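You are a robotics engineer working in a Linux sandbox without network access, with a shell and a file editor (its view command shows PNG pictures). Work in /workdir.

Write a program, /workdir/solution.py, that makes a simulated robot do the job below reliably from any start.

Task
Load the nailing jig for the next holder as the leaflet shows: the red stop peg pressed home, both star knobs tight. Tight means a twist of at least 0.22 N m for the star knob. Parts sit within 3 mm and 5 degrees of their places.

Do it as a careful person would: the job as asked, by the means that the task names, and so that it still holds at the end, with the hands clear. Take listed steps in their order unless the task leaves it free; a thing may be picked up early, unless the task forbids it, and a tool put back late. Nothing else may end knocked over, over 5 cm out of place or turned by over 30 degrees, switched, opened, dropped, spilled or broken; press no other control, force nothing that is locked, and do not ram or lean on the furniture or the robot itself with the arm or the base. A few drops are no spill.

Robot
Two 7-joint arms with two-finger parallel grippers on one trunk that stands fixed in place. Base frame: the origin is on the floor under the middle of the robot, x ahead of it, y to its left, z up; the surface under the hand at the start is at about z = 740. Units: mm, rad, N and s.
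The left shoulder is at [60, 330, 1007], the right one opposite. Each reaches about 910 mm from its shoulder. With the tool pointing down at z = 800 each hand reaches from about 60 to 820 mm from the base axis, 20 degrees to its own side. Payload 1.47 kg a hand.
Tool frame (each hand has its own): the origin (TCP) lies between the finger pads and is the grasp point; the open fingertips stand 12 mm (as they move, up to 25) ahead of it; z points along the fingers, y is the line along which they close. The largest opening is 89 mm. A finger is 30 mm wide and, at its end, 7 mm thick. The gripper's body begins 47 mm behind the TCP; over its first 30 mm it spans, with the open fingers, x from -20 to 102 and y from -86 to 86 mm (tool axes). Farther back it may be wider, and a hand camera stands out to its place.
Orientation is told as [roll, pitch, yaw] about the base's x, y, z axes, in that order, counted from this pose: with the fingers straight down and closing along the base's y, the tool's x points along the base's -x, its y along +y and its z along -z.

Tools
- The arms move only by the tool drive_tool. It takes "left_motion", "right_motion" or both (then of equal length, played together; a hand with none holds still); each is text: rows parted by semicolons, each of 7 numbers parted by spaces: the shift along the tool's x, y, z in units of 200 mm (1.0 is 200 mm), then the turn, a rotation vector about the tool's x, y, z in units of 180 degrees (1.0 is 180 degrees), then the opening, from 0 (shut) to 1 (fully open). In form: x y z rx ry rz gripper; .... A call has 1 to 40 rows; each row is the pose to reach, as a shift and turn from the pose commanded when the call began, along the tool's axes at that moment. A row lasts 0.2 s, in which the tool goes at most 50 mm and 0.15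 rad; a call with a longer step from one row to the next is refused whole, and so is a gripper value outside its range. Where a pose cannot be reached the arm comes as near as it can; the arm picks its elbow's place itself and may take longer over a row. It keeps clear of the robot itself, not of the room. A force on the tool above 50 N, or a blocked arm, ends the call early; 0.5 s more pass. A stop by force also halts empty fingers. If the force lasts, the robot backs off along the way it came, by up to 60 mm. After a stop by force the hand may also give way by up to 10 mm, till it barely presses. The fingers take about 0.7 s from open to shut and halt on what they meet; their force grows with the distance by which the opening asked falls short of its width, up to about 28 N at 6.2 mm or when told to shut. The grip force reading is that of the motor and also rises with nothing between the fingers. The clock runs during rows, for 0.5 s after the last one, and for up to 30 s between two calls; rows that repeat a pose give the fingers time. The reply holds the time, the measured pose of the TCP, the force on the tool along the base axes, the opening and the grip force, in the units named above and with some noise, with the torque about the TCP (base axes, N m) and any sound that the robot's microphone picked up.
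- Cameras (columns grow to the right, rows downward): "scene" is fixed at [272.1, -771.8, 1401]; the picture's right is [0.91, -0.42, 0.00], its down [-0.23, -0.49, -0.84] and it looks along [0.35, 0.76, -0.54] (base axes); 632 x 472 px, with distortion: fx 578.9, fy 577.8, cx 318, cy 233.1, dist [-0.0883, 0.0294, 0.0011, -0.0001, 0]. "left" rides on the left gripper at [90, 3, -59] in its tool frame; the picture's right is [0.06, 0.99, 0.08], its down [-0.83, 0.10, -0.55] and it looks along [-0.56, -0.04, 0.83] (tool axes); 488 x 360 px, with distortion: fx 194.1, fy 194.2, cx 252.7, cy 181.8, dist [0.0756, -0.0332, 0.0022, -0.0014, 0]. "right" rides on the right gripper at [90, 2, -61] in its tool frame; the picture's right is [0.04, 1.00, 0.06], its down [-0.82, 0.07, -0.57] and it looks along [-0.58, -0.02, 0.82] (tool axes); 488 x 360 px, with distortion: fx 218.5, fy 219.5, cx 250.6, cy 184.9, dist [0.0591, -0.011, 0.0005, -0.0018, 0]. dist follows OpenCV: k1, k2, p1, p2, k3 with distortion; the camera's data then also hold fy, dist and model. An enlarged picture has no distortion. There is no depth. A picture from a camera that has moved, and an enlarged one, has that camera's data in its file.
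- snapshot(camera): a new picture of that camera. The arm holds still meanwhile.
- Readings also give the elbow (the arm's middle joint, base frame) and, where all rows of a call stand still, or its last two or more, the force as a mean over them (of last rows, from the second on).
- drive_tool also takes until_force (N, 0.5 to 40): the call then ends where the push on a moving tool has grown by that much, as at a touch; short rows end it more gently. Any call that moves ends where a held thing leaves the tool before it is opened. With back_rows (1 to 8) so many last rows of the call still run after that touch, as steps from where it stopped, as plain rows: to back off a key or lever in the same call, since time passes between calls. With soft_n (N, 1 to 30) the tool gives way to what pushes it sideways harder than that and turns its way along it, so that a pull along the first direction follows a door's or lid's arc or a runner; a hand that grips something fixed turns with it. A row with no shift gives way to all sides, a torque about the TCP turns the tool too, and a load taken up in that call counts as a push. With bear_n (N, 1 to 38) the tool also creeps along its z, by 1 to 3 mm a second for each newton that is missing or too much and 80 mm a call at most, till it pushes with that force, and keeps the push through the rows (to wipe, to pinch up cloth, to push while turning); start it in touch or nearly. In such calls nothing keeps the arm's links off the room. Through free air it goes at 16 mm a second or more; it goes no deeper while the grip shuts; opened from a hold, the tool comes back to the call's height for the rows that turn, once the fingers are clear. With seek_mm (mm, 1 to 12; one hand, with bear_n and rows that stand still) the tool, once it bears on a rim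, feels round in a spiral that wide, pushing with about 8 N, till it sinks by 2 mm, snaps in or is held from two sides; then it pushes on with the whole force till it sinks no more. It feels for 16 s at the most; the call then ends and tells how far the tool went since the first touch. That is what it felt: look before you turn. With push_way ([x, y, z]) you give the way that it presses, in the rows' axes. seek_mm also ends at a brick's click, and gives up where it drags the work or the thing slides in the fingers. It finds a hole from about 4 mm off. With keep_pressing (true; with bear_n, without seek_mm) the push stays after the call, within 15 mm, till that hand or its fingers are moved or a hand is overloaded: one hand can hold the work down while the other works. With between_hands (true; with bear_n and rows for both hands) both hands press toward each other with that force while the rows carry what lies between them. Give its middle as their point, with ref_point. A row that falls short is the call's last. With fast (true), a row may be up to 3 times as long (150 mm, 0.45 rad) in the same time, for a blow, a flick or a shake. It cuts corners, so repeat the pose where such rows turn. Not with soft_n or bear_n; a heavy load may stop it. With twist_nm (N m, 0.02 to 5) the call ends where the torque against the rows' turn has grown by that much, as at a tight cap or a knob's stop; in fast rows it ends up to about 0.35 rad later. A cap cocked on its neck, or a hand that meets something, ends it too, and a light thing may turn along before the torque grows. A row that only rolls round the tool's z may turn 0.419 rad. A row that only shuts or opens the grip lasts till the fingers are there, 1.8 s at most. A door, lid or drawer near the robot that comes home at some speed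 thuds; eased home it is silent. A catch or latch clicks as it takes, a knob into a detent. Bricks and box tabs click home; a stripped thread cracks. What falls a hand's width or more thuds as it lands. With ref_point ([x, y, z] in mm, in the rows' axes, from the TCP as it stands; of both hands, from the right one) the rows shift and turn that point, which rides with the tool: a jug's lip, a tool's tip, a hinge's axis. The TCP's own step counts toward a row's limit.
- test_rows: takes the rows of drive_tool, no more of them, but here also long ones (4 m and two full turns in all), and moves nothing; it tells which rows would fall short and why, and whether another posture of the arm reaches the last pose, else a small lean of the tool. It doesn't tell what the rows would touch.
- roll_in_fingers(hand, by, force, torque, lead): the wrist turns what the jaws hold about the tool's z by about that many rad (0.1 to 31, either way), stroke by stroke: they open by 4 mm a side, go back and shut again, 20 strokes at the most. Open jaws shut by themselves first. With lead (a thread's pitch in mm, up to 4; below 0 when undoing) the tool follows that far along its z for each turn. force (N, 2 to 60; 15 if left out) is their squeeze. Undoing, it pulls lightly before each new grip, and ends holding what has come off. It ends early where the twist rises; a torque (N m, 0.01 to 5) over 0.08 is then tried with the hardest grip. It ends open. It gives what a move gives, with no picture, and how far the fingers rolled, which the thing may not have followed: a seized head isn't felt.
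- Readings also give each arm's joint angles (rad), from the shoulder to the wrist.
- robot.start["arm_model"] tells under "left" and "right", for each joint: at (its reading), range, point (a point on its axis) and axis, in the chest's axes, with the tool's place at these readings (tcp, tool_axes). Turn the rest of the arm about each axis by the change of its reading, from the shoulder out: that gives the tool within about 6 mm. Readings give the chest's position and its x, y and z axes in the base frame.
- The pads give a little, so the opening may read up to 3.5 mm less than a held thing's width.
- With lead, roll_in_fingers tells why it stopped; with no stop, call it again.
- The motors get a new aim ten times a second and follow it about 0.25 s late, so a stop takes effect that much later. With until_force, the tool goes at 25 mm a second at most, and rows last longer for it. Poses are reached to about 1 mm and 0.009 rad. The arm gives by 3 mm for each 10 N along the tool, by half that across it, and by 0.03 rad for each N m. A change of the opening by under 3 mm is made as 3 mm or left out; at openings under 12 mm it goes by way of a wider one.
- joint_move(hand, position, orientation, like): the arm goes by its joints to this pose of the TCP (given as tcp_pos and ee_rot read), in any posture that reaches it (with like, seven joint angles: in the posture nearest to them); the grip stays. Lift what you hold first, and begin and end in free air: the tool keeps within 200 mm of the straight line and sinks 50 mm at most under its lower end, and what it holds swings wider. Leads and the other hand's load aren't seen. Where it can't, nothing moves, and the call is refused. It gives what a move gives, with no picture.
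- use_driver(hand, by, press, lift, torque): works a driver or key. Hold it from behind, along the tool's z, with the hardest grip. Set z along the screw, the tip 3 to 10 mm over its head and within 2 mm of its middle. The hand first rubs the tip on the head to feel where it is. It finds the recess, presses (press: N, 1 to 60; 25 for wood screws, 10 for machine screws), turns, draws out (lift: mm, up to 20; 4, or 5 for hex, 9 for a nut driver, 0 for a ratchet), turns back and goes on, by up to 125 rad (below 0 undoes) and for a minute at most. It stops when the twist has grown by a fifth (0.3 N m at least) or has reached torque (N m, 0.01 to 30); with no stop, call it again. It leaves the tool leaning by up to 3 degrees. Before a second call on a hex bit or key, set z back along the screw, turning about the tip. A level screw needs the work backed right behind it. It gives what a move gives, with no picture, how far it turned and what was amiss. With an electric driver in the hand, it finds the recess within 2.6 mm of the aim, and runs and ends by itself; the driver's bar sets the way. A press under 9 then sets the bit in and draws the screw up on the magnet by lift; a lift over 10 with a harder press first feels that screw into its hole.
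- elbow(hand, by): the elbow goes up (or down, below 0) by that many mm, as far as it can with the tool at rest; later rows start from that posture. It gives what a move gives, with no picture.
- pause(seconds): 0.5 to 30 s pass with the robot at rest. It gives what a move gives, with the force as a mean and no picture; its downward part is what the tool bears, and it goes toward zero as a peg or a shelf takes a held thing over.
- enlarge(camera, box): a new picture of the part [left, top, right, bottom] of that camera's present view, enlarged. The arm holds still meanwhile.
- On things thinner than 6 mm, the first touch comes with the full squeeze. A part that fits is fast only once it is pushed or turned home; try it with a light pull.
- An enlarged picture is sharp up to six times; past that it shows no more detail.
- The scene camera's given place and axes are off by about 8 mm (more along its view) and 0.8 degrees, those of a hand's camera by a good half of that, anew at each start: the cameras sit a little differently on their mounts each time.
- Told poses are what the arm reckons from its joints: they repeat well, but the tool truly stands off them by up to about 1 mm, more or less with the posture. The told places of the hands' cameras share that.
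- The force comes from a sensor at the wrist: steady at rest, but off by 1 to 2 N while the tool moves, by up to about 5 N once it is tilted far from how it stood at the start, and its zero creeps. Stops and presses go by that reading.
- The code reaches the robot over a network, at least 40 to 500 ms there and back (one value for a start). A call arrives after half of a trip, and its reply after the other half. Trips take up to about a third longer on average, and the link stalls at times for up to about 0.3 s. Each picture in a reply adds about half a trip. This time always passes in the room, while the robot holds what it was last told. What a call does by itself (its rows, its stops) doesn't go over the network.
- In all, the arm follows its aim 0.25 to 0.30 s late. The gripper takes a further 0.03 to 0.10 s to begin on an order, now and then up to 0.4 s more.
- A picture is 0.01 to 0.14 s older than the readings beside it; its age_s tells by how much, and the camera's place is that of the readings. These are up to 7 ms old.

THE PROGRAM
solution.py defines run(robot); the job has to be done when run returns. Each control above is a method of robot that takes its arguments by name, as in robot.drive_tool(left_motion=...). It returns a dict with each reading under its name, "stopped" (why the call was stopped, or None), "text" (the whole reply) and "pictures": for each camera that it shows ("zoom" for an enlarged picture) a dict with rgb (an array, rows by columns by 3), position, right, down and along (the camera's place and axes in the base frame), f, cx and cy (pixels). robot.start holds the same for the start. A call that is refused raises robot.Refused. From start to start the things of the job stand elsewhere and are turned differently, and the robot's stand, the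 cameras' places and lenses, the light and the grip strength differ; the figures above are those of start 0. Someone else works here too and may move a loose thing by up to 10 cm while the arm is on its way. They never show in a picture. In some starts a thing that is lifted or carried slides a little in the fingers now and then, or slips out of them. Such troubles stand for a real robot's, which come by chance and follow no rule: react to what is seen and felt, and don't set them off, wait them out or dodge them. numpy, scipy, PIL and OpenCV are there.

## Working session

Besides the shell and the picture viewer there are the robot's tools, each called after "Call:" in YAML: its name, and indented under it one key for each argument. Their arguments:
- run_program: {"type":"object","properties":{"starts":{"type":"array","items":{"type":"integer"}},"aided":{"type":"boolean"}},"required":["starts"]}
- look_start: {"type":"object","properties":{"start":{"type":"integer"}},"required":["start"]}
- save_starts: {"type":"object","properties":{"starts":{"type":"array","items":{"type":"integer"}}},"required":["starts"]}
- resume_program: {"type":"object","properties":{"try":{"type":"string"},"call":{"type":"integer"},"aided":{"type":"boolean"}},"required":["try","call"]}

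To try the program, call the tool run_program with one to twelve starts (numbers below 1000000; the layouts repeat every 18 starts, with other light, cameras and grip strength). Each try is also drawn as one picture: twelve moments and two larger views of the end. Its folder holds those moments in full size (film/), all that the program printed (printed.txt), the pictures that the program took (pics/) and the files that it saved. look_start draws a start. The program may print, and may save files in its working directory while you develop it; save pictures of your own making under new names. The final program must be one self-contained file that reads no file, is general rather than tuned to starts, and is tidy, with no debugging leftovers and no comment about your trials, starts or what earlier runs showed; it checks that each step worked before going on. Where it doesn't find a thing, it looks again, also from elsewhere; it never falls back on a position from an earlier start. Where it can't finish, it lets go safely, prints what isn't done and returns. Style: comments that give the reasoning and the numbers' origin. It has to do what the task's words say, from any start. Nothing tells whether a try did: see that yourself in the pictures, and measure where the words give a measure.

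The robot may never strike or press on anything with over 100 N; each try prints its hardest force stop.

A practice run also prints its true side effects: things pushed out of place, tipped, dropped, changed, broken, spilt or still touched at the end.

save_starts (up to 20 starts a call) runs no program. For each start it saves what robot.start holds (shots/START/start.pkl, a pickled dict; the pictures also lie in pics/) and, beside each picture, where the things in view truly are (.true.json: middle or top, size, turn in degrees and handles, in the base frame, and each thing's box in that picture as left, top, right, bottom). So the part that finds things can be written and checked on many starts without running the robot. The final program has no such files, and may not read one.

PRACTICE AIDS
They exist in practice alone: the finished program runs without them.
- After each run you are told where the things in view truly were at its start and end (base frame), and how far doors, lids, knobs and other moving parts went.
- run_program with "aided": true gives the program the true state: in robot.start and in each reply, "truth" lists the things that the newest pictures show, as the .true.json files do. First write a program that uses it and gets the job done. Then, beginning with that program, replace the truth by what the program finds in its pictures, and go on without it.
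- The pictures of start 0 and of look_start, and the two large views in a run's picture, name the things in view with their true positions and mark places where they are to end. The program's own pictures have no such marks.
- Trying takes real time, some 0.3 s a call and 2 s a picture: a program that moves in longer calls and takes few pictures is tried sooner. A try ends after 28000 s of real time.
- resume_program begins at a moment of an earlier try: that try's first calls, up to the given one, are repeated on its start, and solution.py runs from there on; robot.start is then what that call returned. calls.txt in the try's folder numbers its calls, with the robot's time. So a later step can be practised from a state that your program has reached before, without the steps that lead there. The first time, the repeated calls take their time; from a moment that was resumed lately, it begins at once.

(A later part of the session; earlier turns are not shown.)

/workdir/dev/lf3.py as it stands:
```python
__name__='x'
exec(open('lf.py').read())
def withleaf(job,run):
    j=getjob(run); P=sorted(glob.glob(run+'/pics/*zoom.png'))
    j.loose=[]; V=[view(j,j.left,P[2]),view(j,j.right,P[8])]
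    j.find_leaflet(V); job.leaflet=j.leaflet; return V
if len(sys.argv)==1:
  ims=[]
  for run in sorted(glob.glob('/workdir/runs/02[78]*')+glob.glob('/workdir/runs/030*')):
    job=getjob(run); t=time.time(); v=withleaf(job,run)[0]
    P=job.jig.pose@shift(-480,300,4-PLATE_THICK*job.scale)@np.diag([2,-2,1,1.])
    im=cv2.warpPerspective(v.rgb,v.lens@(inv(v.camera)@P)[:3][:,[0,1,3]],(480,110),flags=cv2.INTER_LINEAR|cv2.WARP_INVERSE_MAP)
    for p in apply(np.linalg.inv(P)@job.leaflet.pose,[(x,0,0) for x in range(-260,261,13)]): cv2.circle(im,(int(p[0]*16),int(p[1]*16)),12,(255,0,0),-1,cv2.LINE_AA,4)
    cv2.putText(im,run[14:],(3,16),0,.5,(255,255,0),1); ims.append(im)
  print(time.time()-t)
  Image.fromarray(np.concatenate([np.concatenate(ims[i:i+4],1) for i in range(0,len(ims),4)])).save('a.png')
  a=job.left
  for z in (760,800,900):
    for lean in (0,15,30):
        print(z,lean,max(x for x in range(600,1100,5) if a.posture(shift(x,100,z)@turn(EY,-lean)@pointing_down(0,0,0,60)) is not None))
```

```bash
cd /workdir/dev; cat src/p7_job.py; cat dbg.py
```

```text
# --------------------------------------------------------------------------
# The job
# --------------------------------------------------------------------------
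class Job(Bench):
    def __init__(self, robot):
        super().__init__(robot)
        self.begun = False
        self.fastened = []                 # names of parts, once for each time that they proved fast
        self.homes = {}                    # kind: the pose from which one was last taken
        self.shaken = False                # something has fallen or jammed since the jig was examined
        self.chance = np.random.default_rng(0)

    def seat(self, part):
        return self.jig.pose @ scaled(part.seat, self.scale)

    def ways(self, part, body=None):
        return Ways(self.arms, part, self.jig, self.room(body), self.table,
                    lambda: self.chance.random() * self.failures)

    def waiting(self, kind):
        return [part for part in PARTS if part.kind == kind and part.name not in self.seated]

    def begin(self):
        """Find all things first: each one is also in the way of the hands."""
        left, right = self.calibrate(self.left), self.calibrate(self.right)
        fit(left + right, {self.jig: spread(3, [0.1, 0.1, 1])}, reaches=(4, 2.5, 1.5, 1, 0.8),
            calibrate=True, spacing=2.5)
        self.find_leaflet([min(views, key=lambda view: view.f) for views in (left, right)])
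        for kind in ("core", "guide", "knob", "side", "peg"):
            self.stock(kind, len(self.waiting(kind)), thorough=False)
        self.begun = True

    def forget(self, body, stray=False):
        """A body is not where it was thought to be."""
        body.stray = body.stray or stray
        self.loose = [other for other in self.loose if other is not body]
        self.seated = {name: other for name, other in self.seated.items() if other is not body}
        self.fastened = [name for name in self.fastened if name in self.seated]
        self.missed[body.kind] = body

    # ---- taking ----
    def take(self, way, body):
        """Look once more from just behind the grip, go in by touch and shut the fingers."""
        arm, grip = way.arm, way.grip
        if not arm.go(back(body.pose @ grip.tool, 35), until_force=5):
            raise Trouble("the hand met something")
        if self.sight(arm, body) < SEEN or tilt_of(body.pose @ grip.tool) > tilt_of(arm.tool) + 15:
            raise Trouble("it is no longer where it was")
        arm.go(back(body.pose @ grip.tool, 30), 10, until_force=5)
        arm.feel(body.pose @ grip.tool, 5, 2.5)
        if (inv(body.pose @ grip.tool) @ arm.tool)[2, 3] < -3:
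            raise Trouble("the fingers met something")
        arm.open_to(0)
        # The pads give: the opening may read 3.5 mm less than the width.
        if not max(grip.width - 4.5, 4) < arm.opening < grip.width + 3:
            arm.open_to(way.opening)
            raise Trouble("the fingers missed it")
        pose = inv(arm.tool) @ body.pose
        pose[1, 3] -= (pose @ grip.tool)[1, 3]         # the pads centre it
        arm.load, arm.grip = Body(body.shape, pose, self.scale, arm), grip

    def pick(self, way, body):
        arm = way.arm
        self.park(self.other(arm))
        self.travel(arm, back(body.pose @ way.grip.tool, 35))
        arm.open_to(way.opening)
        self.forget(body)                              # should this fail, it is looked for anew
        if self.size_up(way, body, -EX) < SEEN or tilt_of(body.pose @ way.grip.tool) > STEEPEST + 5:
            raise Trouble("it is no longer where it was")
        self.take(way, body)
        if not body.stray:
            self.homes[body.kind] = body.pose
        if not arm.go(raised(arm.aim, 40), 15, until_force=35):
            self.release(arm, way.opening)
            raise Trouble("it is stuck")
        return arm

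    def fetch(self, part):
        """Find a part of this kind and pick it up; gives the arm that holds it."""
        self.stock(part.kind, len(self.waiting(part.kind)))
        bodies = list(filter(self.on_jig, self.lying(part.kind))) or self.lying(part.kind)
        if not bodies:
            raise Trouble("it is not to be found")
        choices = [(self.ways(part, body), body) for body in bodies]
        for plan in (Ways.straight, Ways.roundabout):
            # One that has fallen goes first, as it may lie on the other.
            options = [(not body.stray, *plan(ways, body.pose), body) for ways, body in choices]
            for *_, way, body in sorted(options, key=itemgetter(0, 1)):
                if way:
                    return self.pick(way, body)
        push = choices[0][0].shoving(bodies[0])
        self.forget(bodies[0], stray=bool(push))
        if push:
            self.shove(*push)
        raise Trouble("no hand can get at it as it lies")

    def shove(self, arm, start, end):
        self.visit(arm, raised(start, 25))
        arm.open_to(0)
        if arm.go(raised(start, 25), until_force=4):
            if arm.feel(start, 2):
                arm.go(raised(arm.aim, 2))
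            arm.feel(end @ inv(start) @ arm.aim, 4, 2.5)
        arm.go(raised(arm.aim, 60), 15)

    def slides(self, arm):
        """How the load may have slid between the pads, out to their very tips, and swung; held by
        tapered edges, also turned."""
        pads, shifts = shift(0, 0, tip_ahead(arm.opening) - 7), shift(0, 0, 9) @ grid((13.5, 0, 16.5), 1.5)
        moves = [shifts @ pads @ turn(EY, pitch) @ turn(EZ, roll) @ inv(pads)
                 for pitch in range(-18, 19, 2) for roll in (range(-4, 5, 2) if arm.opening > 42 else [0])]
        return inv(arm.load.pose) @ np.concatenate(moves) @ arm.load.pose

    def hand_over(self, giver, way):
        taker, meeting = way.arm, way.pose @ giver.grip.tool
        self.visit(giver, meeting)
        giver.go(meeting)
        body = self.body(giver.load.kind, giver.tool @ giver.load.pose)
        taker.open_to(way.opening)
        taker.swing(back(way.pose @ way.grip.tool, 110))
        if self.size_up(way, body, 3 * giver.tool[:3, 2] - EX + EZ, self.slides(giver)) < SEEN:
            raise Trouble("the other hand does not see it")
        if differ(inv(giver.tool) @ body.pose, inv(giver.grip.tool), 9, 7):
            giver.load.pose = inv(giver.tool) @ body.pose
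            giver.grip = giver.true_grip()
            raise Trouble("it has slid too far for the grip that the other hand meant to take")
        self.take(way, body)
        self.release(giver, giver.opening + 14)
        giver.go(back(giver.aim, 70), 20)
        return taker

    # ---- putting ----
    def measure(self, arm):
        """How the load sits in the fingers."""
        if self.gauge(arm, arm.load, self.slides(arm), gliding(arm.load, EY, 2, 2)) < SEEN:
            raise Trouble("it is not in the fingers as it was")

    def lower(self, part, way, ways):
        """Bring the load over its seat and down until it touches; if that is too soon, up again
        and down a little to one side."""
        def goal():
            return self.jig.pose @ seat @ inv(arm.load.pose)
        arm, seat = way.arm, inv(self.jig.pose) @ way.pose
        self.visit(arm, way.pose @ way.grip.tool)
        self.measure(arm)
        over = arm.drawn_in(raised(goal(), ways.rise + 6), 40)
        if over is None or not ways.room.let_by(arm, way.pose @ inv(arm.load.pose), arm.opening + 4, (0.6, 2)):
            arm.grip = arm.true_grip()
            raise Trouble("it has slid too far to be seated in the way that was meant")
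        if np.linalg.norm((arm.aim - goal())[:2, 3]) > 4:
            arm.go(over, 15, until_force=part.force)
        # The guide's holes have play enough for its edge to catch on a pin: it slants away from them.
        slant = shift(*-1.2 * self.jig.pose[:3, 1] * (part.kind == "guide"))
        for x, y in ((0, 0), (0, 0), (1.2, 0), (-1.2, 0), (0, 1.2), (0, -1.2)):
            arm.go(raised(goal(), part.hover), 10, until_force=part.force)
            self.measure(arm)
            arm.go(shift(x, y, part.hover) @ goal(), 10, until_force=part.force)
            arm.feel(shift(x, y, -3) @ slant @ goal(), part.force)
            if (arm.tool - goal())[2, 3] < part.short and (part.kind != "knob" or self.engage(arm)):
                return
            arm.go(raised(arm.aim, 6), 10)
        self.shaken = True
        raise Trouble("it does not go into its seat")

    def release(self, arm, opening):
        body = self.body(arm.load.kind, arm.tool @ arm.load.pose)
        arm.load = None
        arm.open_to(opening)
        arm.go(back(arm.aim, 40), 10)
        return body

    def resting_places(self, arm, room):
        """Where such a part stood before; else clear spots of the table, with the hand above it."""
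        load = arm.load
        if load.kind in self.homes:
            yield from self.homes.pop(load.kind) @ np.array(TURNS[load.kind])
        up = max(np.r_[np.eye(3), -np.eye(3)], key=lambda axis: -axis @ load.pose[2, :3])
        rest = inv(frame(np.roll(up, 1), np.cross(up, np.roll(up, 1)), up, [0, 0, 0]))
        points = load.shape.surface(4.0) * self.scale
        height = self.table - apply(rest, points)[:, 2].min()
        for x, y, yaw in product(range(490, 700, 40), range(300, -300, -40), range(0, 360, 90)):
            pose = shift(x, y * arm.sign, height) @ turn(EZ, yaw) @ rest
            if room.miss(apply(raised(pose, 30), points), 30):
                yield pose

    def put_down(self, arm):
        """Set the load down by touch, outside the jig. It may settle, so it is then looked for anew."""
        ways, arm.grip = self.ways(self.waiting(arm.load.kind)[0]), arm.true_grip()
        places = (ways.access(arm, arm.grip, pose) for pose in self.resting_places(arm, ways.room))
        way = next(filter(None, places), None)
        if way is None:
            raise Trouble("there is no room to put it down")
        goal = way.pose @ arm.grip.tool
        self.visit(arm, goal)
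        if arm.go(raised(goal, 40), until_force=4):
            arm.feel(raised(goal, -10), 4)
        self.forget(self.release(arm, way.opening), stray=True)

    def examine(self, arm, part):
        """Look at a part in the jig: its shift (mm) and turn (degrees) from its seat, or None."""
        body = self.seated[part.name]
        before = body.pose
        if self.gauge(arm, body, grid((6, 6, 6), 1.2), spread(2, 2), [self.seat(part)]) < SEEN:
            body.pose = before
            return None
        off = inv(self.seat(part)) @ body.pose
        turned = min(np.linalg.norm(six_of(off @ alike)[3:]) for alike in TURNS[part.kind])
        return off[:3, 3], angle(off[:3, 2], EZ) if part.kind in ("peg", "knob") else np.degrees(turned)

    def confirm(self, arm, part):
        """A part that is not in its seat counts as loose again. The task allows 3 mm and 5 degrees;
        the pictures are good to about 0.7 mm and 0.5 degrees. A peg stands proud until it is pressed;
        a guide that is not flat would squeeze the face slat aside."""
        body, most = self.seated[part.name], 1.3 if part.kind == "guide" else 3.5
        for _ in range(2):
            found = self.examine(arm, part)
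            if found and np.linalg.norm(found[0][:2 if part.kind == "peg" else 3]) < 2.3 and found[1] < most:
                return
            self.visit(arm, self.over_jig(arm))
        self.forget(body, stray=True)
        if found:
            self.loose.append(body)
        raise Trouble("the %s is not in its seat" % part.name)

    def over_jig(self, arm):
        return pointing_down(*self.jig.pose[:2, 3] - (20, 0), self.table + 200, 10 * arm.sign)

    def review(self):
        """See that a mishap has not shifted the parts that no others hold down."""
        self.shaken = False
        self.visit(self.right, self.over_jig(self.right))
        for part in reversed(PARTS):
            if part.name in self.seated and part.kind not in ("peg", "knob"):
                self.confirm(self.right, part)
                if part.kind in ("face", "guide"):
                    break

    def clear_jig(self, but):
        """Take off the jig what has fallen on it and is not yet due."""
        for body in [body for body in self.loose if body.stray and body.kind != but and self.on_jig(body)]:
            way = self.ways(self.waiting(body.kind)[0], body).roundabout(body.pose)[1]
            if way:
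                self.put_down(self.pick(way, body))

    def load(self, part):
        arm = next((arm for arm in self.arms if arm.load), None)
        if arm and arm.load.kind != part.kind:
            arm = self.put_down(arm)
        if arm is None:
            if self.shaken:
                self.stock(part.kind, len(self.waiting(part.kind)))
                self.review()
            self.clear_jig(part.kind)
            arm = self.fetch(part)
        ways = self.ways(part)
        way = ways.placing(arm, arm.grip)
        if way is None:
            way = ways.passing(arm, arm.grip)[1]
            if way is None:
                self.put_down(arm)
                raise Trouble("as it was held it could not be seated")
            arm = self.hand_over(arm, way)
            way = ways.placing(arm, arm.grip)
        self.lower(part, way, ways)
        self.seated[part.name] = self.release(arm, way.opening)
        if part.kind != "knob":                        # that one was tried with a pull
            self.confirm(arm, part)

    # ---- fastening ----
    def upright_over(self, body, place, width, yaws):
        """The easier arm, and its tool pose with the fingertips at this place on the body."""
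        options = [(arm, back(place @ turn(EZ, yaw) @ DOWN, tip_ahead(width)))
                   for arm in self.arms for yaw in yaws]
        room = self.room(body)
        for arm, tool in sorted(options, key=lambda option: strain(*option)):
            if arm.posture(raised(tool, 40)) is not None and room.let_by(arm, tool, width + 14):
                return arm, tool
        raise Trouble("no hand can get at it")

    def press(self, part):
        """Press the peg home with the shut fingers; gripped, it would slide up between them."""
        top = raised(self.seat(part), PEG_TOP * self.scale)
        arm, tool = self.upright_over(self.seated[part.name], top, 0, range(0, 360, 15))
        self.visit(arm, raised(tool, 35))
        arm.open_to(0)
        arm.go(raised(tool, 14), 10, until_force=3)
        touched = arm.feel(raised(tool, -5), 3)
        # The arm gives way under the push, sideways too, which would cock the peg in its hole.
        # So the push grows in steps, and each one takes back the drift and yields to the side force
        # of the last. Push fits take up to 35 N; the robot stops at 50 N.
        rest, start, moved, snapped = arm.rest_force(), arm.tool, np.zeros(3), False
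        for _ in range(25 if touched else 0):
            push, drift = arm.read("ft_force") - rest, (arm.tool - start) @ (0, 0, tip_ahead(0), 1)
            firm = push[2] > 25 if snapped else push[2] > 40 and np.linalg.norm(push[:2]) < 3
            if firm or (arm.tool - tool)[2, 3] < -5:
                break
            step = np.r_[0.2 * push[:2] - 0.8 * drift[:2], -np.clip(0.5 * (43 - push[2]), 0, 3.5)]
            reply = arm.drive([shift(*step) @ arm.aim] * 3)
            moved += step
            snapped = snapped or "snap" in reply["text"]
            if reply["stopped"]:
                break
        arm.go(shift(*-moved) @ arm.aim, 8)
        arm.go(raised(tool, 40))
        arm.open_to(60)
        found = self.examine(arm, part)
        # Unpressed it stands 5 mm proud. Where the pictures don't show it, the sound has to do.
        if not (found[0][2] < 1.5 + snapped if found else snapped):
            self.confirm(arm, part)
            raise Trouble("it has not gone home")
        self.fastened.append(part.name)

    def engage(self, arm):
        """Start the knob on its stud under a light push, and try it with a light pull: the fingers
        must not open before the thread holds it."""
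        start, knob = arm.aim, arm.aim @ arm.load.pose
        free = 165 + arm.sign * np.degrees(arm.read("joint angles")[6])      # what the wrist can still turn
        path = [knob @ turn(EZ, -yaw) @ inv(arm.load.pose) for yaw in np.arange(0, min(free, 300), 8)]
        arm.drive(path, bear_n=5)
        low = arm.tool
        arm.feel(raised(arm.aim, 9), 9, 1.0)
        if (arm.tool - low)[2, 3] < 3.5:
            arm.go(low, 5)
            return True
        arm.drive([raised(pose, 9) for pose in path[::-1] + [start]], until_force=9)
        return False

    def tighten(self, part):
        """Turn a knob until the wrist feels the twist, and see that it is down on the guide."""
        knob, width = self.seated[part.name], 35.5 * self.scale
        place = shift(*self.seat(part)[:2, 3], knob.pose[2, 3] + 4) @ turn(EZ, yaw_of(knob.pose))
        arm, tool = self.upright_over(knob, place, width, range(0, 360, 60))
        self.visit(arm, raised(tool, 20))
        arm.open_to(width + 14)
        arm.go(raised(tool, 20), 10, until_force=4)
        arm.feel(tool, 4)
        arm.open_to(0)
        gripped, firm, rolled = abs(arm.opening - width) < 4, False, 0.0
        # It takes about six turns, of which one call makes three. The twist asked for is well over
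        # the 0.22 N m of the task, as the wrist feels it only to some 0.05 N m.
        for _ in range(5 if gripped else 0):
            reply = arm.call("roll_in_fingers", hand=arm.side, by=25.0, torque=0.33, lead=1.5 * self.scale)
            arm.aim = arm.tool
            firm, rolled = "torque asked for" in reply["text"], rolled + reply["fingers rolled"]
            if firm:
                break
        arm.open_to(width + 14)
        arm.go(raised(arm.aim, 40), 10)
        found = self.examine(arm, part)
        if not gripped and not found:
            self.forget(knob, stray=True)
        # Half a radian may be the fingers settling on the lobes. More than that may have drawn the
        # guide down from under the other knob, whose second try then counts no longer.
        if rolled > 0.6:
            self.fastened = list(dict.fromkeys(self.fastened))
        if not firm or (found and found[0][2] > 3):
            raise Trouble("it is not tight on the guide")
        self.fastened.append(part.name)

    # ---- the whole ----
    def steps(self):
        """What is still to do, in the leaflet's order: (name, action)."""
        if not self.begun:
            yield "find the jig", self.begin
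        for part in PARTS:
            if part.name not in self.seated:
                yield "seat the " + part.name, partial(self.load, part)
            if part.kind == "peg" and part.name not in self.fastened:
                yield "press the stop peg home", partial(self.press, part)
            if part.kind == "knob" and part.name not in self.fastened:
                yield "tighten the " + part.name, partial(self.tighten, part)
        for part in PARTS:
            if part.kind == "knob" and self.fastened.count(part.name) < 2:
                yield "try the %s again" % part.name, partial(self.tighten, part)

    def recover(self, let_go):
        """Note what has fallen, back empty hands off, and if asked put down what is held."""
        self.left.call("pause", seconds=1.5)           # emptied fingers shut, what fell comes to rest
        for arm in self.arms:
            arm.aim = arm.tool
            if arm.load and arm.opening < 3:
                self.forget(self.body(arm.load.kind, arm.tool @ arm.load.pose), stray=True)
                arm.load, self.shaken = None, True
            if not arm.load and self.headroom(arm, arm.tool) < 100:
                arm.go(back(arm.aim, 50), 15, until_force=10)
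        for arm in self.arms:
            if arm.load and let_go:
                self.put_down(arm)

    def attempt(self, name, action):
        try:
            action()
            return True
        except (Trouble, self.left.robot.Refused) as trouble:
            print("Could not %s: %s." % (name, trouble))
            return False

    def run(self):
        """A step gets eight tries in a row; a part that fails twice as it is held is taken anew."""
        for _ in range(45):
            step = next(self.steps(), None)
            if step is None or self.failures == 8:
                break
            self.failures = 0 if self.attempt(*step) else self.failures + 1
            if self.failures:
                self.attempt("get clear", partial(self.recover, self.failures % 2 == 0))
        for arm in self.arms:
            if arm.load:
                self.attempt("let go", partial(self.put_down, arm))
        for arm in self.arms:
            self.attempt("take the %s hand away" % arm.side, partial(self.park, arm))
        undone = [name for name, _ in self.steps()]
        print("Not done: %s." % "; ".join(undone) if undone else "The jig is loaded.")


def run(robot):
    Job(robot).run()


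# ================= development only =================
import pickle, time, os, sys, traceback, json
from PIL import Image
np.set_printoptions(precision=2, suppress=True, linewidth=200)
DBG = dict(n=0, k=0, rgbs=[], truth=None, last=None, ev=[])
_print = print
_LOG = open('log.txt', 'w')
def print(*a, **k):
    k['file'] = _LOG; _print(*a, **k); _LOG.flush()
    who = sys._getframe(1).f_code.co_name
    if who in ('attempt', 'run', 'give_up') and not str(a[0]).startswith('=='): DBG['ev'].append('#%d %s' % (DBG['n'], ' '.join(map(str, a))[:110]))
_call = Arm.call
def _dcall(self, name, **kw):
    DBG['n'] += 1
    try: r = _call(self, name, **kw)
    except Exception as e:
        if isinstance(e, Trouble): DBG['ev'].append('#%d SLIP at %s' % (DBG['n'], self.tool[:3, 3].round()))
        print('   #%d RAISED' % DBG['n'], name, kw.get('position'), self.tool[:3, 3], e); raise
    if r.get('truth'): DBG['truth'] = r['truth']
    if name not in ('enlarge', 'snapshot'):
        ex = [l for l in r['text'].split('\n') if not l.startswith(('left_', 'right_', 'chest', 'time', 'left joints', 'right joints', 'truth'))]
        f = sys._getframe(1); who = []
        while f and len(who) < 4:
            who.append(f.f_code.co_name); f = f.f_back
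        T = self.tool
        if 'left the tool' in r['text']: DBG['ev'].append('#%d SLIP at %s' % (DBG['n'], T[:3, 3].round()))
        print('   #%d t%.0f %s %s' % (DBG['n'], r['time'], self.side[0], '<'.join(who)), T[:3, 3].round(1), 'yaw %.1f tilt %.1f' % (yaw_of(T @ DOWN), tilt_of(T)), 'F', self.read('ft_force'), 'M', self.read('moment'), 'op', self.opening, 'gf', float(self.read('gripper_force')),
              {k: v for k, v in kw.items() if not k.endswith('motion') and k not in ('hand', 'position', 'orientation', 'like')} or '', ' | '.join(ex).replace('the force on the tool changed by as much as was asked; the commanded pose now lies on the row\'s line, as far along as the tool got', 'TOUCH'))
    return r
Arm.call = _dcall
def _kind(b):
    return next((k for k, s in SHAPES.items() if s is b.shape), 'fingers')
def _draw(views, bodies, others, tag):
    ims = []
    for v in views[:4]:
        im = np.ascontiguousarray((255 * (v.rgb / 255) ** .8).astype(np.uint8))
        for b in bodies:
            for p in v.visible(b, [*bodies, *others], 2.5)[2]:
                cv2.circle(im, (int(p[0] * 16), int(p[1] * 16)), 7, (0, 255, 255), -1, cv2.LINE_AA, 4)
        ims.append(im[::-1, ::-1])
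    DBG['k'] += 1
    os.makedirs('ov', exist_ok=True)
    name = 'ov/%03d_%s.jpg' % (DBG['n'], tag)
    Image.fromarray(np.concatenate(ims, 1)).save(name, quality=88)
    return name
def _world(b):
    return (b.arm.tool @ b.pose) if b.arm else b.pose
_choose = choose
def choose(views, body, poses, uncertain, others=(), *a, **k):
    p0 = body.pose
    who = sys._getframe(1).f_code.co_name
    if who == 'gauge': who = sys._getframe(2).f_code.co_name
    if who not in ('find_resting', 'find_racked', 'calibrate', 'scour', 'find_block') and CFG.get('dump', 1):
        os.makedirs('dump', exist_ok=True); DBG['rgbs'] = [id(v.rgb) for v in views]
        _P(open('dump/%03d_%s_%s.pkl' % (DBG['n'], who, _kind(body)), 'wb')).dump(dict(views=views, body=body, poses=poses, uncertain=uncertain, others=list(others), a=a, k=k))
    s = _choose(views, body, poses, uncertain, others, *a, **k)
    if who not in ('find_resting', '<listcomp>') and not (who in ('find_racked', 'scour') and s < .3):
        d = six_of(inv(p0) @ body.pose); W = _world(body)
        print('  see #%d %s %s %.2f' % (DBG['n'], who, _kind(body), s), 'at', W[:3, 3].round(1), 'yaw %.1f' % yaw_of(W), 'moved', d[:3], np.degrees(d[3:]), _draw(views, [body], others, '%s_%s_%d' % (who, _kind(body), DBG['k'])))
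        DBG.setdefault('log', []).append((DBG['n'], who, _kind(body), s))
    return s
_fit = fit
def fit(views, free, others=(), *a, **k):
    p0 = {b: b.pose for b in free}
    r = _fit(views, free, others, *a, **k)
    who = sys._getframe(1).f_code.co_name
    if who != 'choose':
        for b in free:
            d = six_of(inv(p0[b]) @ b.pose); W = _world(b)
            print('  fit #%d %s %s %.2f' % (DBG['n'], who, _kind(b), support(views[:3], b, [*free, *others])), 'at', W[:3, 3].round(1), 'yaw %.2f s %.4f' % (yaw_of(W), b.scale), 'moved', d[:3], np.degrees(d[3:]))
        if who != 'gauge': _draw(views, list(free), others, '%s_fit' % who)
    return r

class _P(pickle.Pickler):
    def persistent_id(self, o):
        if isinstance(o, Shape):
            for k, s in SHAPES.items():
                if s is o: return 'S:' + k
        if o is DBG['robot']: return 'robot'
        if isinstance(o, type) and o.__name__ in ('Job', 'Arm', 'Body', 'Shape', 'Part', 'View', 'Bench', 'Grip', 'Way'): return 'C:' + o.__name__
        if isinstance(o, np.ndarray) and o.ndim == 3 and o.shape[0] >= 360 and o.shape[2] == 3:
            if o.dtype != np.uint8: return 'none'
            return ('png', cv2.imencode('.jpg', o, [cv2.IMWRITE_JPEG_QUALITY, 99, cv2.IMWRITE_JPEG_SAMPLING_FACTOR, cv2.IMWRITE_JPEG_SAMPLING_FACTOR_444])[1].tobytes()) if id(o) in DBG['rgbs'] else ('zeros', o.shape)
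class _U(pickle.Unpickler):
    def persistent_load(self, p):
        if p == 'none': return None
        if isinstance(p, tuple): return np.zeros(p[1], np.uint8) if p[0] == 'zeros' else cv2.imdecode(np.frombuffer(p[1], np.uint8), 1)
        return DBG['robot'] if p == 'robot' else SHAPES[p[2:]] if p[0] == 'S' else globals()[p[2:]]
_attempt = Job.attempt
class _Stop(Exception): pass
_NAMES = ['find the jig', 'seat the core', 'seat the far side slat', 'seat the near side slat', 'seat the face slat', 'seat the stop peg', 'press the stop peg home', 'seat the nail guide', 'seat the left knob', 'tighten the left knob', 'seat the right knob', 'tighten the right knob', 'try the left knob again', 'try the right knob again']
def _dattempt(self, name, step):
    if name in _NAMES:
        k = _NAMES.index(name)
        print('== step', k, name, 'call #%d' % DBG['n'], 'cpu %.0f' % time.process_time())
        DBG['rgbs'] = []
        try: _P(open('ck%d_%d.pkl' % (k, DBG['n']), 'wb')).dump((k, DBG['n'], self))
        except Exception as e: print('no checkpoint', e)
        if k >= CFG.get('until', 99): raise _Stop
        DBG['step'] = k
    return _attempt(self, name, step)
Job.attempt = _dattempt
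_examine = Job.examine
def _dexamine(self, arm, part):
    r = _examine(self, arm, part)
    print('  EXAMINE #%d' % DBG['n'], part.name, r and (r[0], '%.1f' % r[1]))
    DBG.setdefault('ex', []).append('%s %.2f/' % (part.name[:6], DBG['log'][-1][3]) + ('%.1f/%.1f' % (np.linalg.norm(r[0]), r[1]) if r else 'NONE'))
    return r
Job.examine = _dexamine
def _logway(name):
    f = getattr(Ways, name)
    def g(self, *a):
        t = time.process_time(); r = f(self, *a); w = r if name == 'placing' else r[1]
        if sys._getframe(1).f_code.co_name in ('fetch', 'load', 'clear_jig') or name in ('straight', 'roundabout'):
            print('  WAY', name, w and (w.arm.side, 'cost %.1f' % w.grip.cost, 'w %.1f op %.1f' % (w.grip.width, w.opening), 'tips', apply(w.grip.tool, [0, 0, tip_ahead(w.grip.width)]).round(1), 'tilt %.0f yaw %.0f' % (tilt_of(w.pose @ w.grip.tool), yaw_of(w.pose @ w.grip.tool @ DOWN))), 'cpu %.1f' % (time.process_time() - t))
        return r
    setattr(Ways, name, g)
for _n in ('straight', 'roundabout', 'placing', 'passing'): _logway(_n)
_relief = relief
def relief(views, heights):
    os.makedirs('dump', exist_ok=True); DBG['rgbs'] = [id(v.rgb) for v in views]
    L = sys._getframe(1).f_locals
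    _P(open('dump/%03d_relief_%s.pkl' % (DBG['n'], L['kind']), 'wb')).dump(dict(views=views, heights=heights, job=L['self'], kind=L['kind']))
    return _relief(views, heights)
exec(CFG.get('extra', ''))
def run(robot):
    DBG['robot'] = robot
    if CFG.get('resume'):
        first, DBG['n'], job = _U(open(CFG['resume'], 'rb')).load()
        job.left.readings.update(robot.start)
    else:
        job = Job(robot)
    DBG['job'] = job
    try: (globals().get('_instead') or Job.run)(job)
    except _Stop: pass
    except Exception:
        DBG['ev'].append('CRASH ' + traceback.format_exc()[-200:]); print('==', traceback.format_exc())
    try: _P(open('ckE_%d.pkl' % DBG['n'], 'wb')).dump((99, DBG['n'], job))
    except Exception as e: print('no checkpoint', e)
    _print('steps', 14 - len(list(job.steps())), 'calls', DBG['n'], 'cpu %.0f' % time.process_time(), '|', ' | '.join(DBG['ev']))
    print('== SUMMARY steps', 14 - len(list(job.steps())), ' | '.join(DBG['ev']), '||', '; '.join(DBG.get('ex', [])))
```

```bash
cd /workdir/dev; ls; cat x_drop.py x_drop2.py; cat rp.py; cat st.py; cat lg.sh; ls ../runs | tail -20; ls ../runs/031_start57 | head -30; df -h /workdir | tail -1
```

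```text
a.png
b.png
cal_test.py
calib.py
dbg.py
e.py
e1.py
e2.py
e3.py
e4.py
e5.py
ed.py
evset.py
geo.py
ident.py
idfing.py
idfing2.py
idjig.py
idjig2.py
idparts.py
idslat.py
jig0.pkl
jig1.pkl
jig2.pkl
kin.py
lf.py
lf2.py
lf3.py
lg.sh
lib0.py
mk.sh
mkset.py
mont.py
ms.py
off.py
ph.py
ph0.png
ph1.png
ph2.png
ph3.png
plan_test.py
rp.py
set0.pkl
set1.pkl
sheet.py
sheet0.png
sheet1.png
sheet2.png
src
src_v1
src_v2
src_v3
src_v4
src_v5
src_v6
st.py
t.py
t_block.py
t_knob.py
t_scour.py
util.py
x_drop.py
x_drop2.py
x_torque.py
_pick = Job.pick; _done = set()
def _dpick(self, way, body):
    arm = _pick(self, way, body)
    key = DBG['step']
    if key not in _done and key in CFG.get('drop', range(20)):
        _done.add(key)
        if CFG.get('H'): arm.go(raised(arm.aim, CFG['H']))
        load, arm.load = arm.load, None
        arm.open_to(arm.opening + 4); arm.load = load
        DBG['ev'].append('DROP %s' % body.kind)
        arm.open_to(0)
    return arm
Job.pick = _dpick
_measure = Job.measure; _done = set()
def _dmeasure(self, arm):
    key = DBG['step']
    rng = np.random.default_rng(int(abs(DBG['robot'].start['left_tcp_pos'][0]) * 10))
    steps = CFG.get('drop') or rng.choice([1, 2, 3, 4, 5, 7, 8, 10], CFG.get('N', 3), replace=False)
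    if key not in _done and key in steps:
        _done.add(key)
        if CFG.get('side'):
            rng = np.random.default_rng([key, int(abs(DBG['robot'].start['left_tcp_pos'][0]) * 10)])
            arm.go(shift(rng.uniform(-40, 0), rng.uniform(0, 50) * arm.sign, 0) @ arm.aim)
        load, arm.load = arm.load, None
        arm.open_to(arm.opening + 4); arm.load = load
        DBG['ev'].append('DROP %s' % load.kind)
        arm.open_to(0)
    return _measure(self, arm)
Job.measure = _dmeasure
# replay helpers
import sys,glob,pickle,time
exec(''.join(open(f).read() for f in sorted(glob.glob('/workdir/dev/src/p*.py'))))
from util import mont
np.set_printoptions(precision=2,suppress=True,linewidth=170)
class U(pickle.Unpickler):
    def persistent_load(s,p):
        if p in('none','robot'): return None
        if isinstance(p,tuple): return np.zeros(p[1],np.uint8) if p[0]=='zeros' else cv2.imdecode(np.frombuffer(p[1],np.uint8),1)
        return SHAPES[p[2:]] if p[0]=='S' else globals()[p[2:]]
def files(run,pat): return sorted(glob.glob(f'/workdir/runs/{run}*/dump/{pat}*'))
def load(f):
    d=U(open(f,'rb')).load()
    for v in d.get('views',[]): v.image=cv2.GaussianBlur(np.sqrt(255.0*(v.rgb.astype(np.float32)+4)),(0,0),0.8)
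    return d
def draw(v,bodies,others=(),sc=1):
    im=cv2.resize((255*(v.rgb/255)**.8).astype(np.uint8),None,fx=sc,fy=sc,interpolation=cv2.INTER_CUBIC)
    for b in bodies:
        for p in (v.visible(b,[*bodies,*others],2.)[2]+.5)*sc-.5: cv2.circle(im,(int(p[0]*16),int(p[1]*16)),8,(0,255,255),-1,cv2.LINE_AA,4)
    return im
# st.py run pattern... : stack overlays into a.png
import sys,glob,numpy as np
from PIL import Image
run=glob.glob('/workdir/runs/'+sys.argv[1]+'*')[0]
fs=[f for p in sys.argv[2:] for f in sorted(glob.glob(run+'/ov/'+p+'*'))]
ims=[Image.open(f) for f in fs]; W=1952; x=y=0; pos=[]
for i in ims:
    if x+i.width>W and x: x=0;y+=360
    pos.append((x,y)); x+=i.width
o=Image.new('RGB',(max(p[0]+i.width for p,i in zip(pos,ims)),y+360))
from PIL import ImageDraw
for p,i,f in zip(pos,ims,fs): o.paste(i,p); ImageDraw.Draw(o).text((p[0]+3,p[1]+3),f.split('/')[-1],fill=(255,255,0))
o.save('/workdir/dev/a.png'); print([f.split('/')[-1] for f in fs])
#!/bin/bash
# lg.sh run from to : compact log between call numbers
awk -v a=$2 -v b=$3 '{ if (match($0,/#[0-9]+/)) n=substr($0,RSTART+1,RLENGTH-1)+0; if (n>=a && n<=b && $0 !~ /SUMMARY/) print }' /workdir/runs/$1*/log.txt | grep -v "^  fit.*${4:-.}" | sed -E 's/drive<//; s/<(load|attempt|<lambda>|_dattempt)//g; s/ov\/[^ ]*//; s/ +/ /g; s/\[ /[/g; s/ \]/]/g; s/\{.until_force.: ([0-9.]+)\}/uf\1/; s/stopped in row ([0-9]+) \((left|right) hand\):/r\1/; s/ M \[[^]]*\]//; s/ gf [0-9.-]+//' | cut -c1-${W:-210}
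029_start27
030_start49
030_start50
030_start51
030_start52
030_start53
030_start54
030_start55
030_start56
030_start57
030_start58
030_start59
030_start60
031_start39
031_start44
031_start45
031_start49
031_start51
031_start56
031_start57
calls.txt
ck0_2.pkl
ck10_1032.pkl
ck10_1204.pkl
ck10_1266.pkl
ck10_1291.pkl
ck10_716.pkl
ck10_718.pkl
ck10_954.pkl
ck10_992.pkl
ck1_51.pkl
ck2_82.pkl
ck3_118.pkl
ck3_220.pkl
ck4_152.pkl
ck4_196.pkl
ck4_277.pkl
ck5_343.pkl
ck5_362.pkl
ck6_426.pkl
ck7_447.pkl
ck8_478.pkl
ck8_496.pkl
ck8_663.pkl
ck9_704.pkl
ckE_1534.pkl
dump
film
film.png
log.txt
/dev/vda        252G  9.5G   72G  12% /
```

```bash
cd /workdir/dev; cat t_knob.py; cat ph.py; cat t_scour.py; cat evset.py
```

```text
exec(open('rp.py').read())
from PIL import Image
ims=[]
for run,p in [('031_start44',x) for x in ('684','685','693','695','705')]+[('031_start44','033'),('031_start44','034'),('031_start44','035'),('031_start44','036')]:
  for f in files(run,p+'*knob'):
    d=load(f); V,b,O=d['views'],d['body'],d['others']; R=b.shape.rivals; b.shape.rivals=R[:5]
    out=[]
    for flip in (np.eye(4),shift(0,0,KNOB_TOP*b.scale)@turn(EX,180),shift(0,0,(KNOB_TOP+6.9)*b.scale)@turn(EX,180)):
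        s=choose(V,b,[q@flip for q in d['poses']],d['uncertain'],O); out.append('%.2f z%.1f'%(s,b.surface(3.)[:,2].min()))
        if len(ims)<15: ims.append(draw(V[0],[b],O)[40:320,60:440])
    b.shape.rivals=R
    print(f[-22:],out)
Image.fromarray(np.concatenate([np.concatenate(ims[i:i+3],0) for i in range(0,len(ims),3)],1)).save('a.png')
exec(open('rp.py').read())
import re,os
from PIL import Image
def sup2(views, body, others):
    F=[];A=[];X=[]
    for view in views:
        own, q, at, along = view.visible(body, others, 1.5)
        if len(q):
            near = np.maximum(0.35 * view.f / q[:, 2:], 0.8)
            _, place, strength = view.edges_near(at, along, int(4 * near.max() + 1))
            strength=np.minimum(2*strength,1)
            on = (strength * (np.abs(place) < near)).max(1)
            beside = (strength * (np.abs(np.abs(place) - 3.5 * near) < near / 2)).max(1)
            S=body.shape.samples(1.5); i=cKDTree(S['point']).query(own)[1]
            F.append(on-.5*beside); A.append(np.abs(S['along'][i,0])>.9); X.append(own[:,0])
    F,A,X=map(np.concatenate,(F,A,X))
    m=lambda k:F[k].sum()/(k.sum()+13.3)
    return m(A|~A),m(A),m(~A),m(~A&(X<0)),m(~A&(X>0))
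ims=[];k=0
for run in sorted(set(f.split('/dump')[0] for f in glob.glob('/workdir/runs/*/dump/*relief*'))):
    fs=sorted(glob.glob(run+'/dump/*'),key=lambda f:int(os.path.basename(f).split('_')[0]))
    last=None
    for f in fs:
        n=int(os.path.basename(f).split('_')[0])
        if 'relief' in f: last=(n,f); continue
        if last and 'sight' in f and n-last[0]<=2:
            last=(n,last[1])
            try: d=load(f)
            except Exception as e: continue
            V,b,O=d['views'],d['body'],d['others']
            s=choose(V,b,d['poses'],d['uncertain'],O,*d['a'],**d['k'])
            if s<.35: continue
            job=load(last[1])['job']
            P=b.surface(2.0); T=cKDTree(np.concatenate([o.surface(1.5) for o in O]))
            gap=min(P[:,2].min()-job.table,T.query(P)[0].min())
            r=sup2(V,b,O)
            e=Body(b.shape.crosswise(),b.pose,b.scale); n=[sum(len(v.visible(x,o,1.5)[0]) for v in V) for x in (b,e) for o in (O,())]
            if r[2]>.27: print(k,f[14:],np.array(r)[[0,2]],'vis %.2f'%(n[0]/n[1]),'ends',n[2],'gap %.1f'%gap,'low %.1f'%(P[:,2].min()-job.table),'touch',(T.query(P)[0]<1).sum(),b.pose[:3,3].round())
            im=np.concatenate([draw(v,[b],O) for v in (V*2)[:2]],1); im=cv2.resize(im,(488,180),interpolation=cv2.INTER_AREA)
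            cv2.putText(im,'%d  %.2f %.2f'%(k,r[0],r[2]),(3,16),0,.55,(255,255,0),2); ims.append(im); k+=1
while len(ims)%4: ims.append(ims[0]*0)
M=np.concatenate([np.concatenate(ims[i:i+4],1) for i in range(0,len(ims),4)])
for j in range(0,len(M),1440): Image.fromarray(M[j:j+1440]).save('ph%d.png'%(j//1440))
__name__='x'
exec(open('lf3.py').read())
run=glob.glob('/workdir/runs/'+sys.argv[1]+'*')[0]
for f in sorted(glob.glob(run+'/dump/*relief*'),key=lambda f:int(f.split('/')[-1].split('_')[0]))[:int(sys.argv[2])]:
    d=load(f); self=d['job']; withleaf(self,run); views=d['views']
    self.loose=[b for b in self.loose if not b.stray]
    points = relief(views, d['heights'])
    x, y, _ = apply(inv(self.leaflet.pose), points).T
    leaflet = (np.abs(x) < 280) & (y > -3)
    points = points[(points[:, 2] > self.table + 3.5) & (self.room().tree.query(points)[0] > 4) & ~leaflet]
    body, others = self.body(d['kind'], np.eye(4)), self.things()
    print(f[-22:],views[0].camera[:3,3],len(points))
    for clump in clumps(points, np.ptp(body.shape.corners(), axis=0).max() / 2, 3):
        poses = matches(clump, body, self.table, 8)
        if poses:
            s=choose(views[:3], body, poses, spread(3, 3), others, (4, 3, 2, 1.2))
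            print('   ',len(clump),clump.mean(0),'%.2f'%s,'%.2f'%support(views[:3],Body(body.shape.crosswise(), body.pose, body.scale),others),body.pose[:3,3],body.pose[2,:3])
exec(open('rp.py').read())
import collections
IT=pickle.load(open('set0.pkl','rb'))+pickle.load(open('set1.pkl','rb'))
def near_(self, at, along, reach, asides, a,b,c):
    normal = np.c_[-along[:, 1], along[:, 0]]
    offsets = np.arange(-reach - 2.0, reach + 2.5)
    profile = 0.0
    for aside in asides:
        grid = ((at + aside * along)[:, None] + offsets[:, None] * normal[:, None]).astype(np.float32)
        profile += cv2.remap(self.image, grid, None, cv2.INTER_CUBIC, borderMode=cv2.BORDER_REPLICATE)
    slope = np.linalg.norm(profile[:, 2:] - profile[:, :-2], axis=2) / 2/len(asides)
    before, peak, after = slope[:, :-2], slope[:, 1:-1], slope[:, 2:]
    strength = np.clip((peak - a * self.grain) / (b * self.grain + c), 0, 1)
    strength *= (peak > before) & (peak >= after)
    place = offsets[2:-2] + 0.5 * (before - after) / np.minimum(before - 2 * peak + after, -1e-6)
    return normal, place, strength
def sup(V,R,asides,a,b,c,w):
    found,count=0,0
    for view,(_,q,at,along) in zip(V,R):
        if len(q):
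            near = np.maximum(0.35 * view.f / q[:, 2:], 0.8)
            _, place, strength = near_(view,at, along, int(4 * near.max() + 1),asides,a,b,c)
            on = (strength * (np.abs(place) < near)).max(1)
            beside = (strength * (np.abs(np.abs(place) - 3.5 * near) < near / 2)).max(1)
            found, count = found + np.sum(on - w * beside), count + len(q)
    return found/(count+13.3)
A3=(-2,0,2);A5=(-4,-2,0,2,4);A7=(-6,-4,-2,0,2,4,6)
VAR=[(A3,1.2,4,4,.5),(A3,1.2,2,2,.5),(A3,1.0,1.5,1,.5),(A5,1.0,2,1.5,.5),(A5,.9,1,1,.5),(A5,.9,1,1,1),(A7,.8,1,.7,.5),(A7,.8,1,.7,1)]
P=collections.defaultdict(list);N=collections.defaultdict(list);G=[]
for it in IT:
    V=load(it['f'])['views']; key=it['f'].split('/')[-1][4:-4]; G+=[v.grain for v in V]
    P[key].append([sup(V,it['pos'],*v) for v in VAR])
    for off,s,R in it['neg']: N[key].append([sup(V,R,*v) for v in VAR])
print('grain',np.percentile(G,[0,10,50,90,100]))
for k in sorted(P):
    print('%-14s'%k,'pos min',np.min(P[k],0),' neg 50%',np.percentile(N[k],50,axis=0),'90%',np.percentile(N[k],90,axis=0))
```

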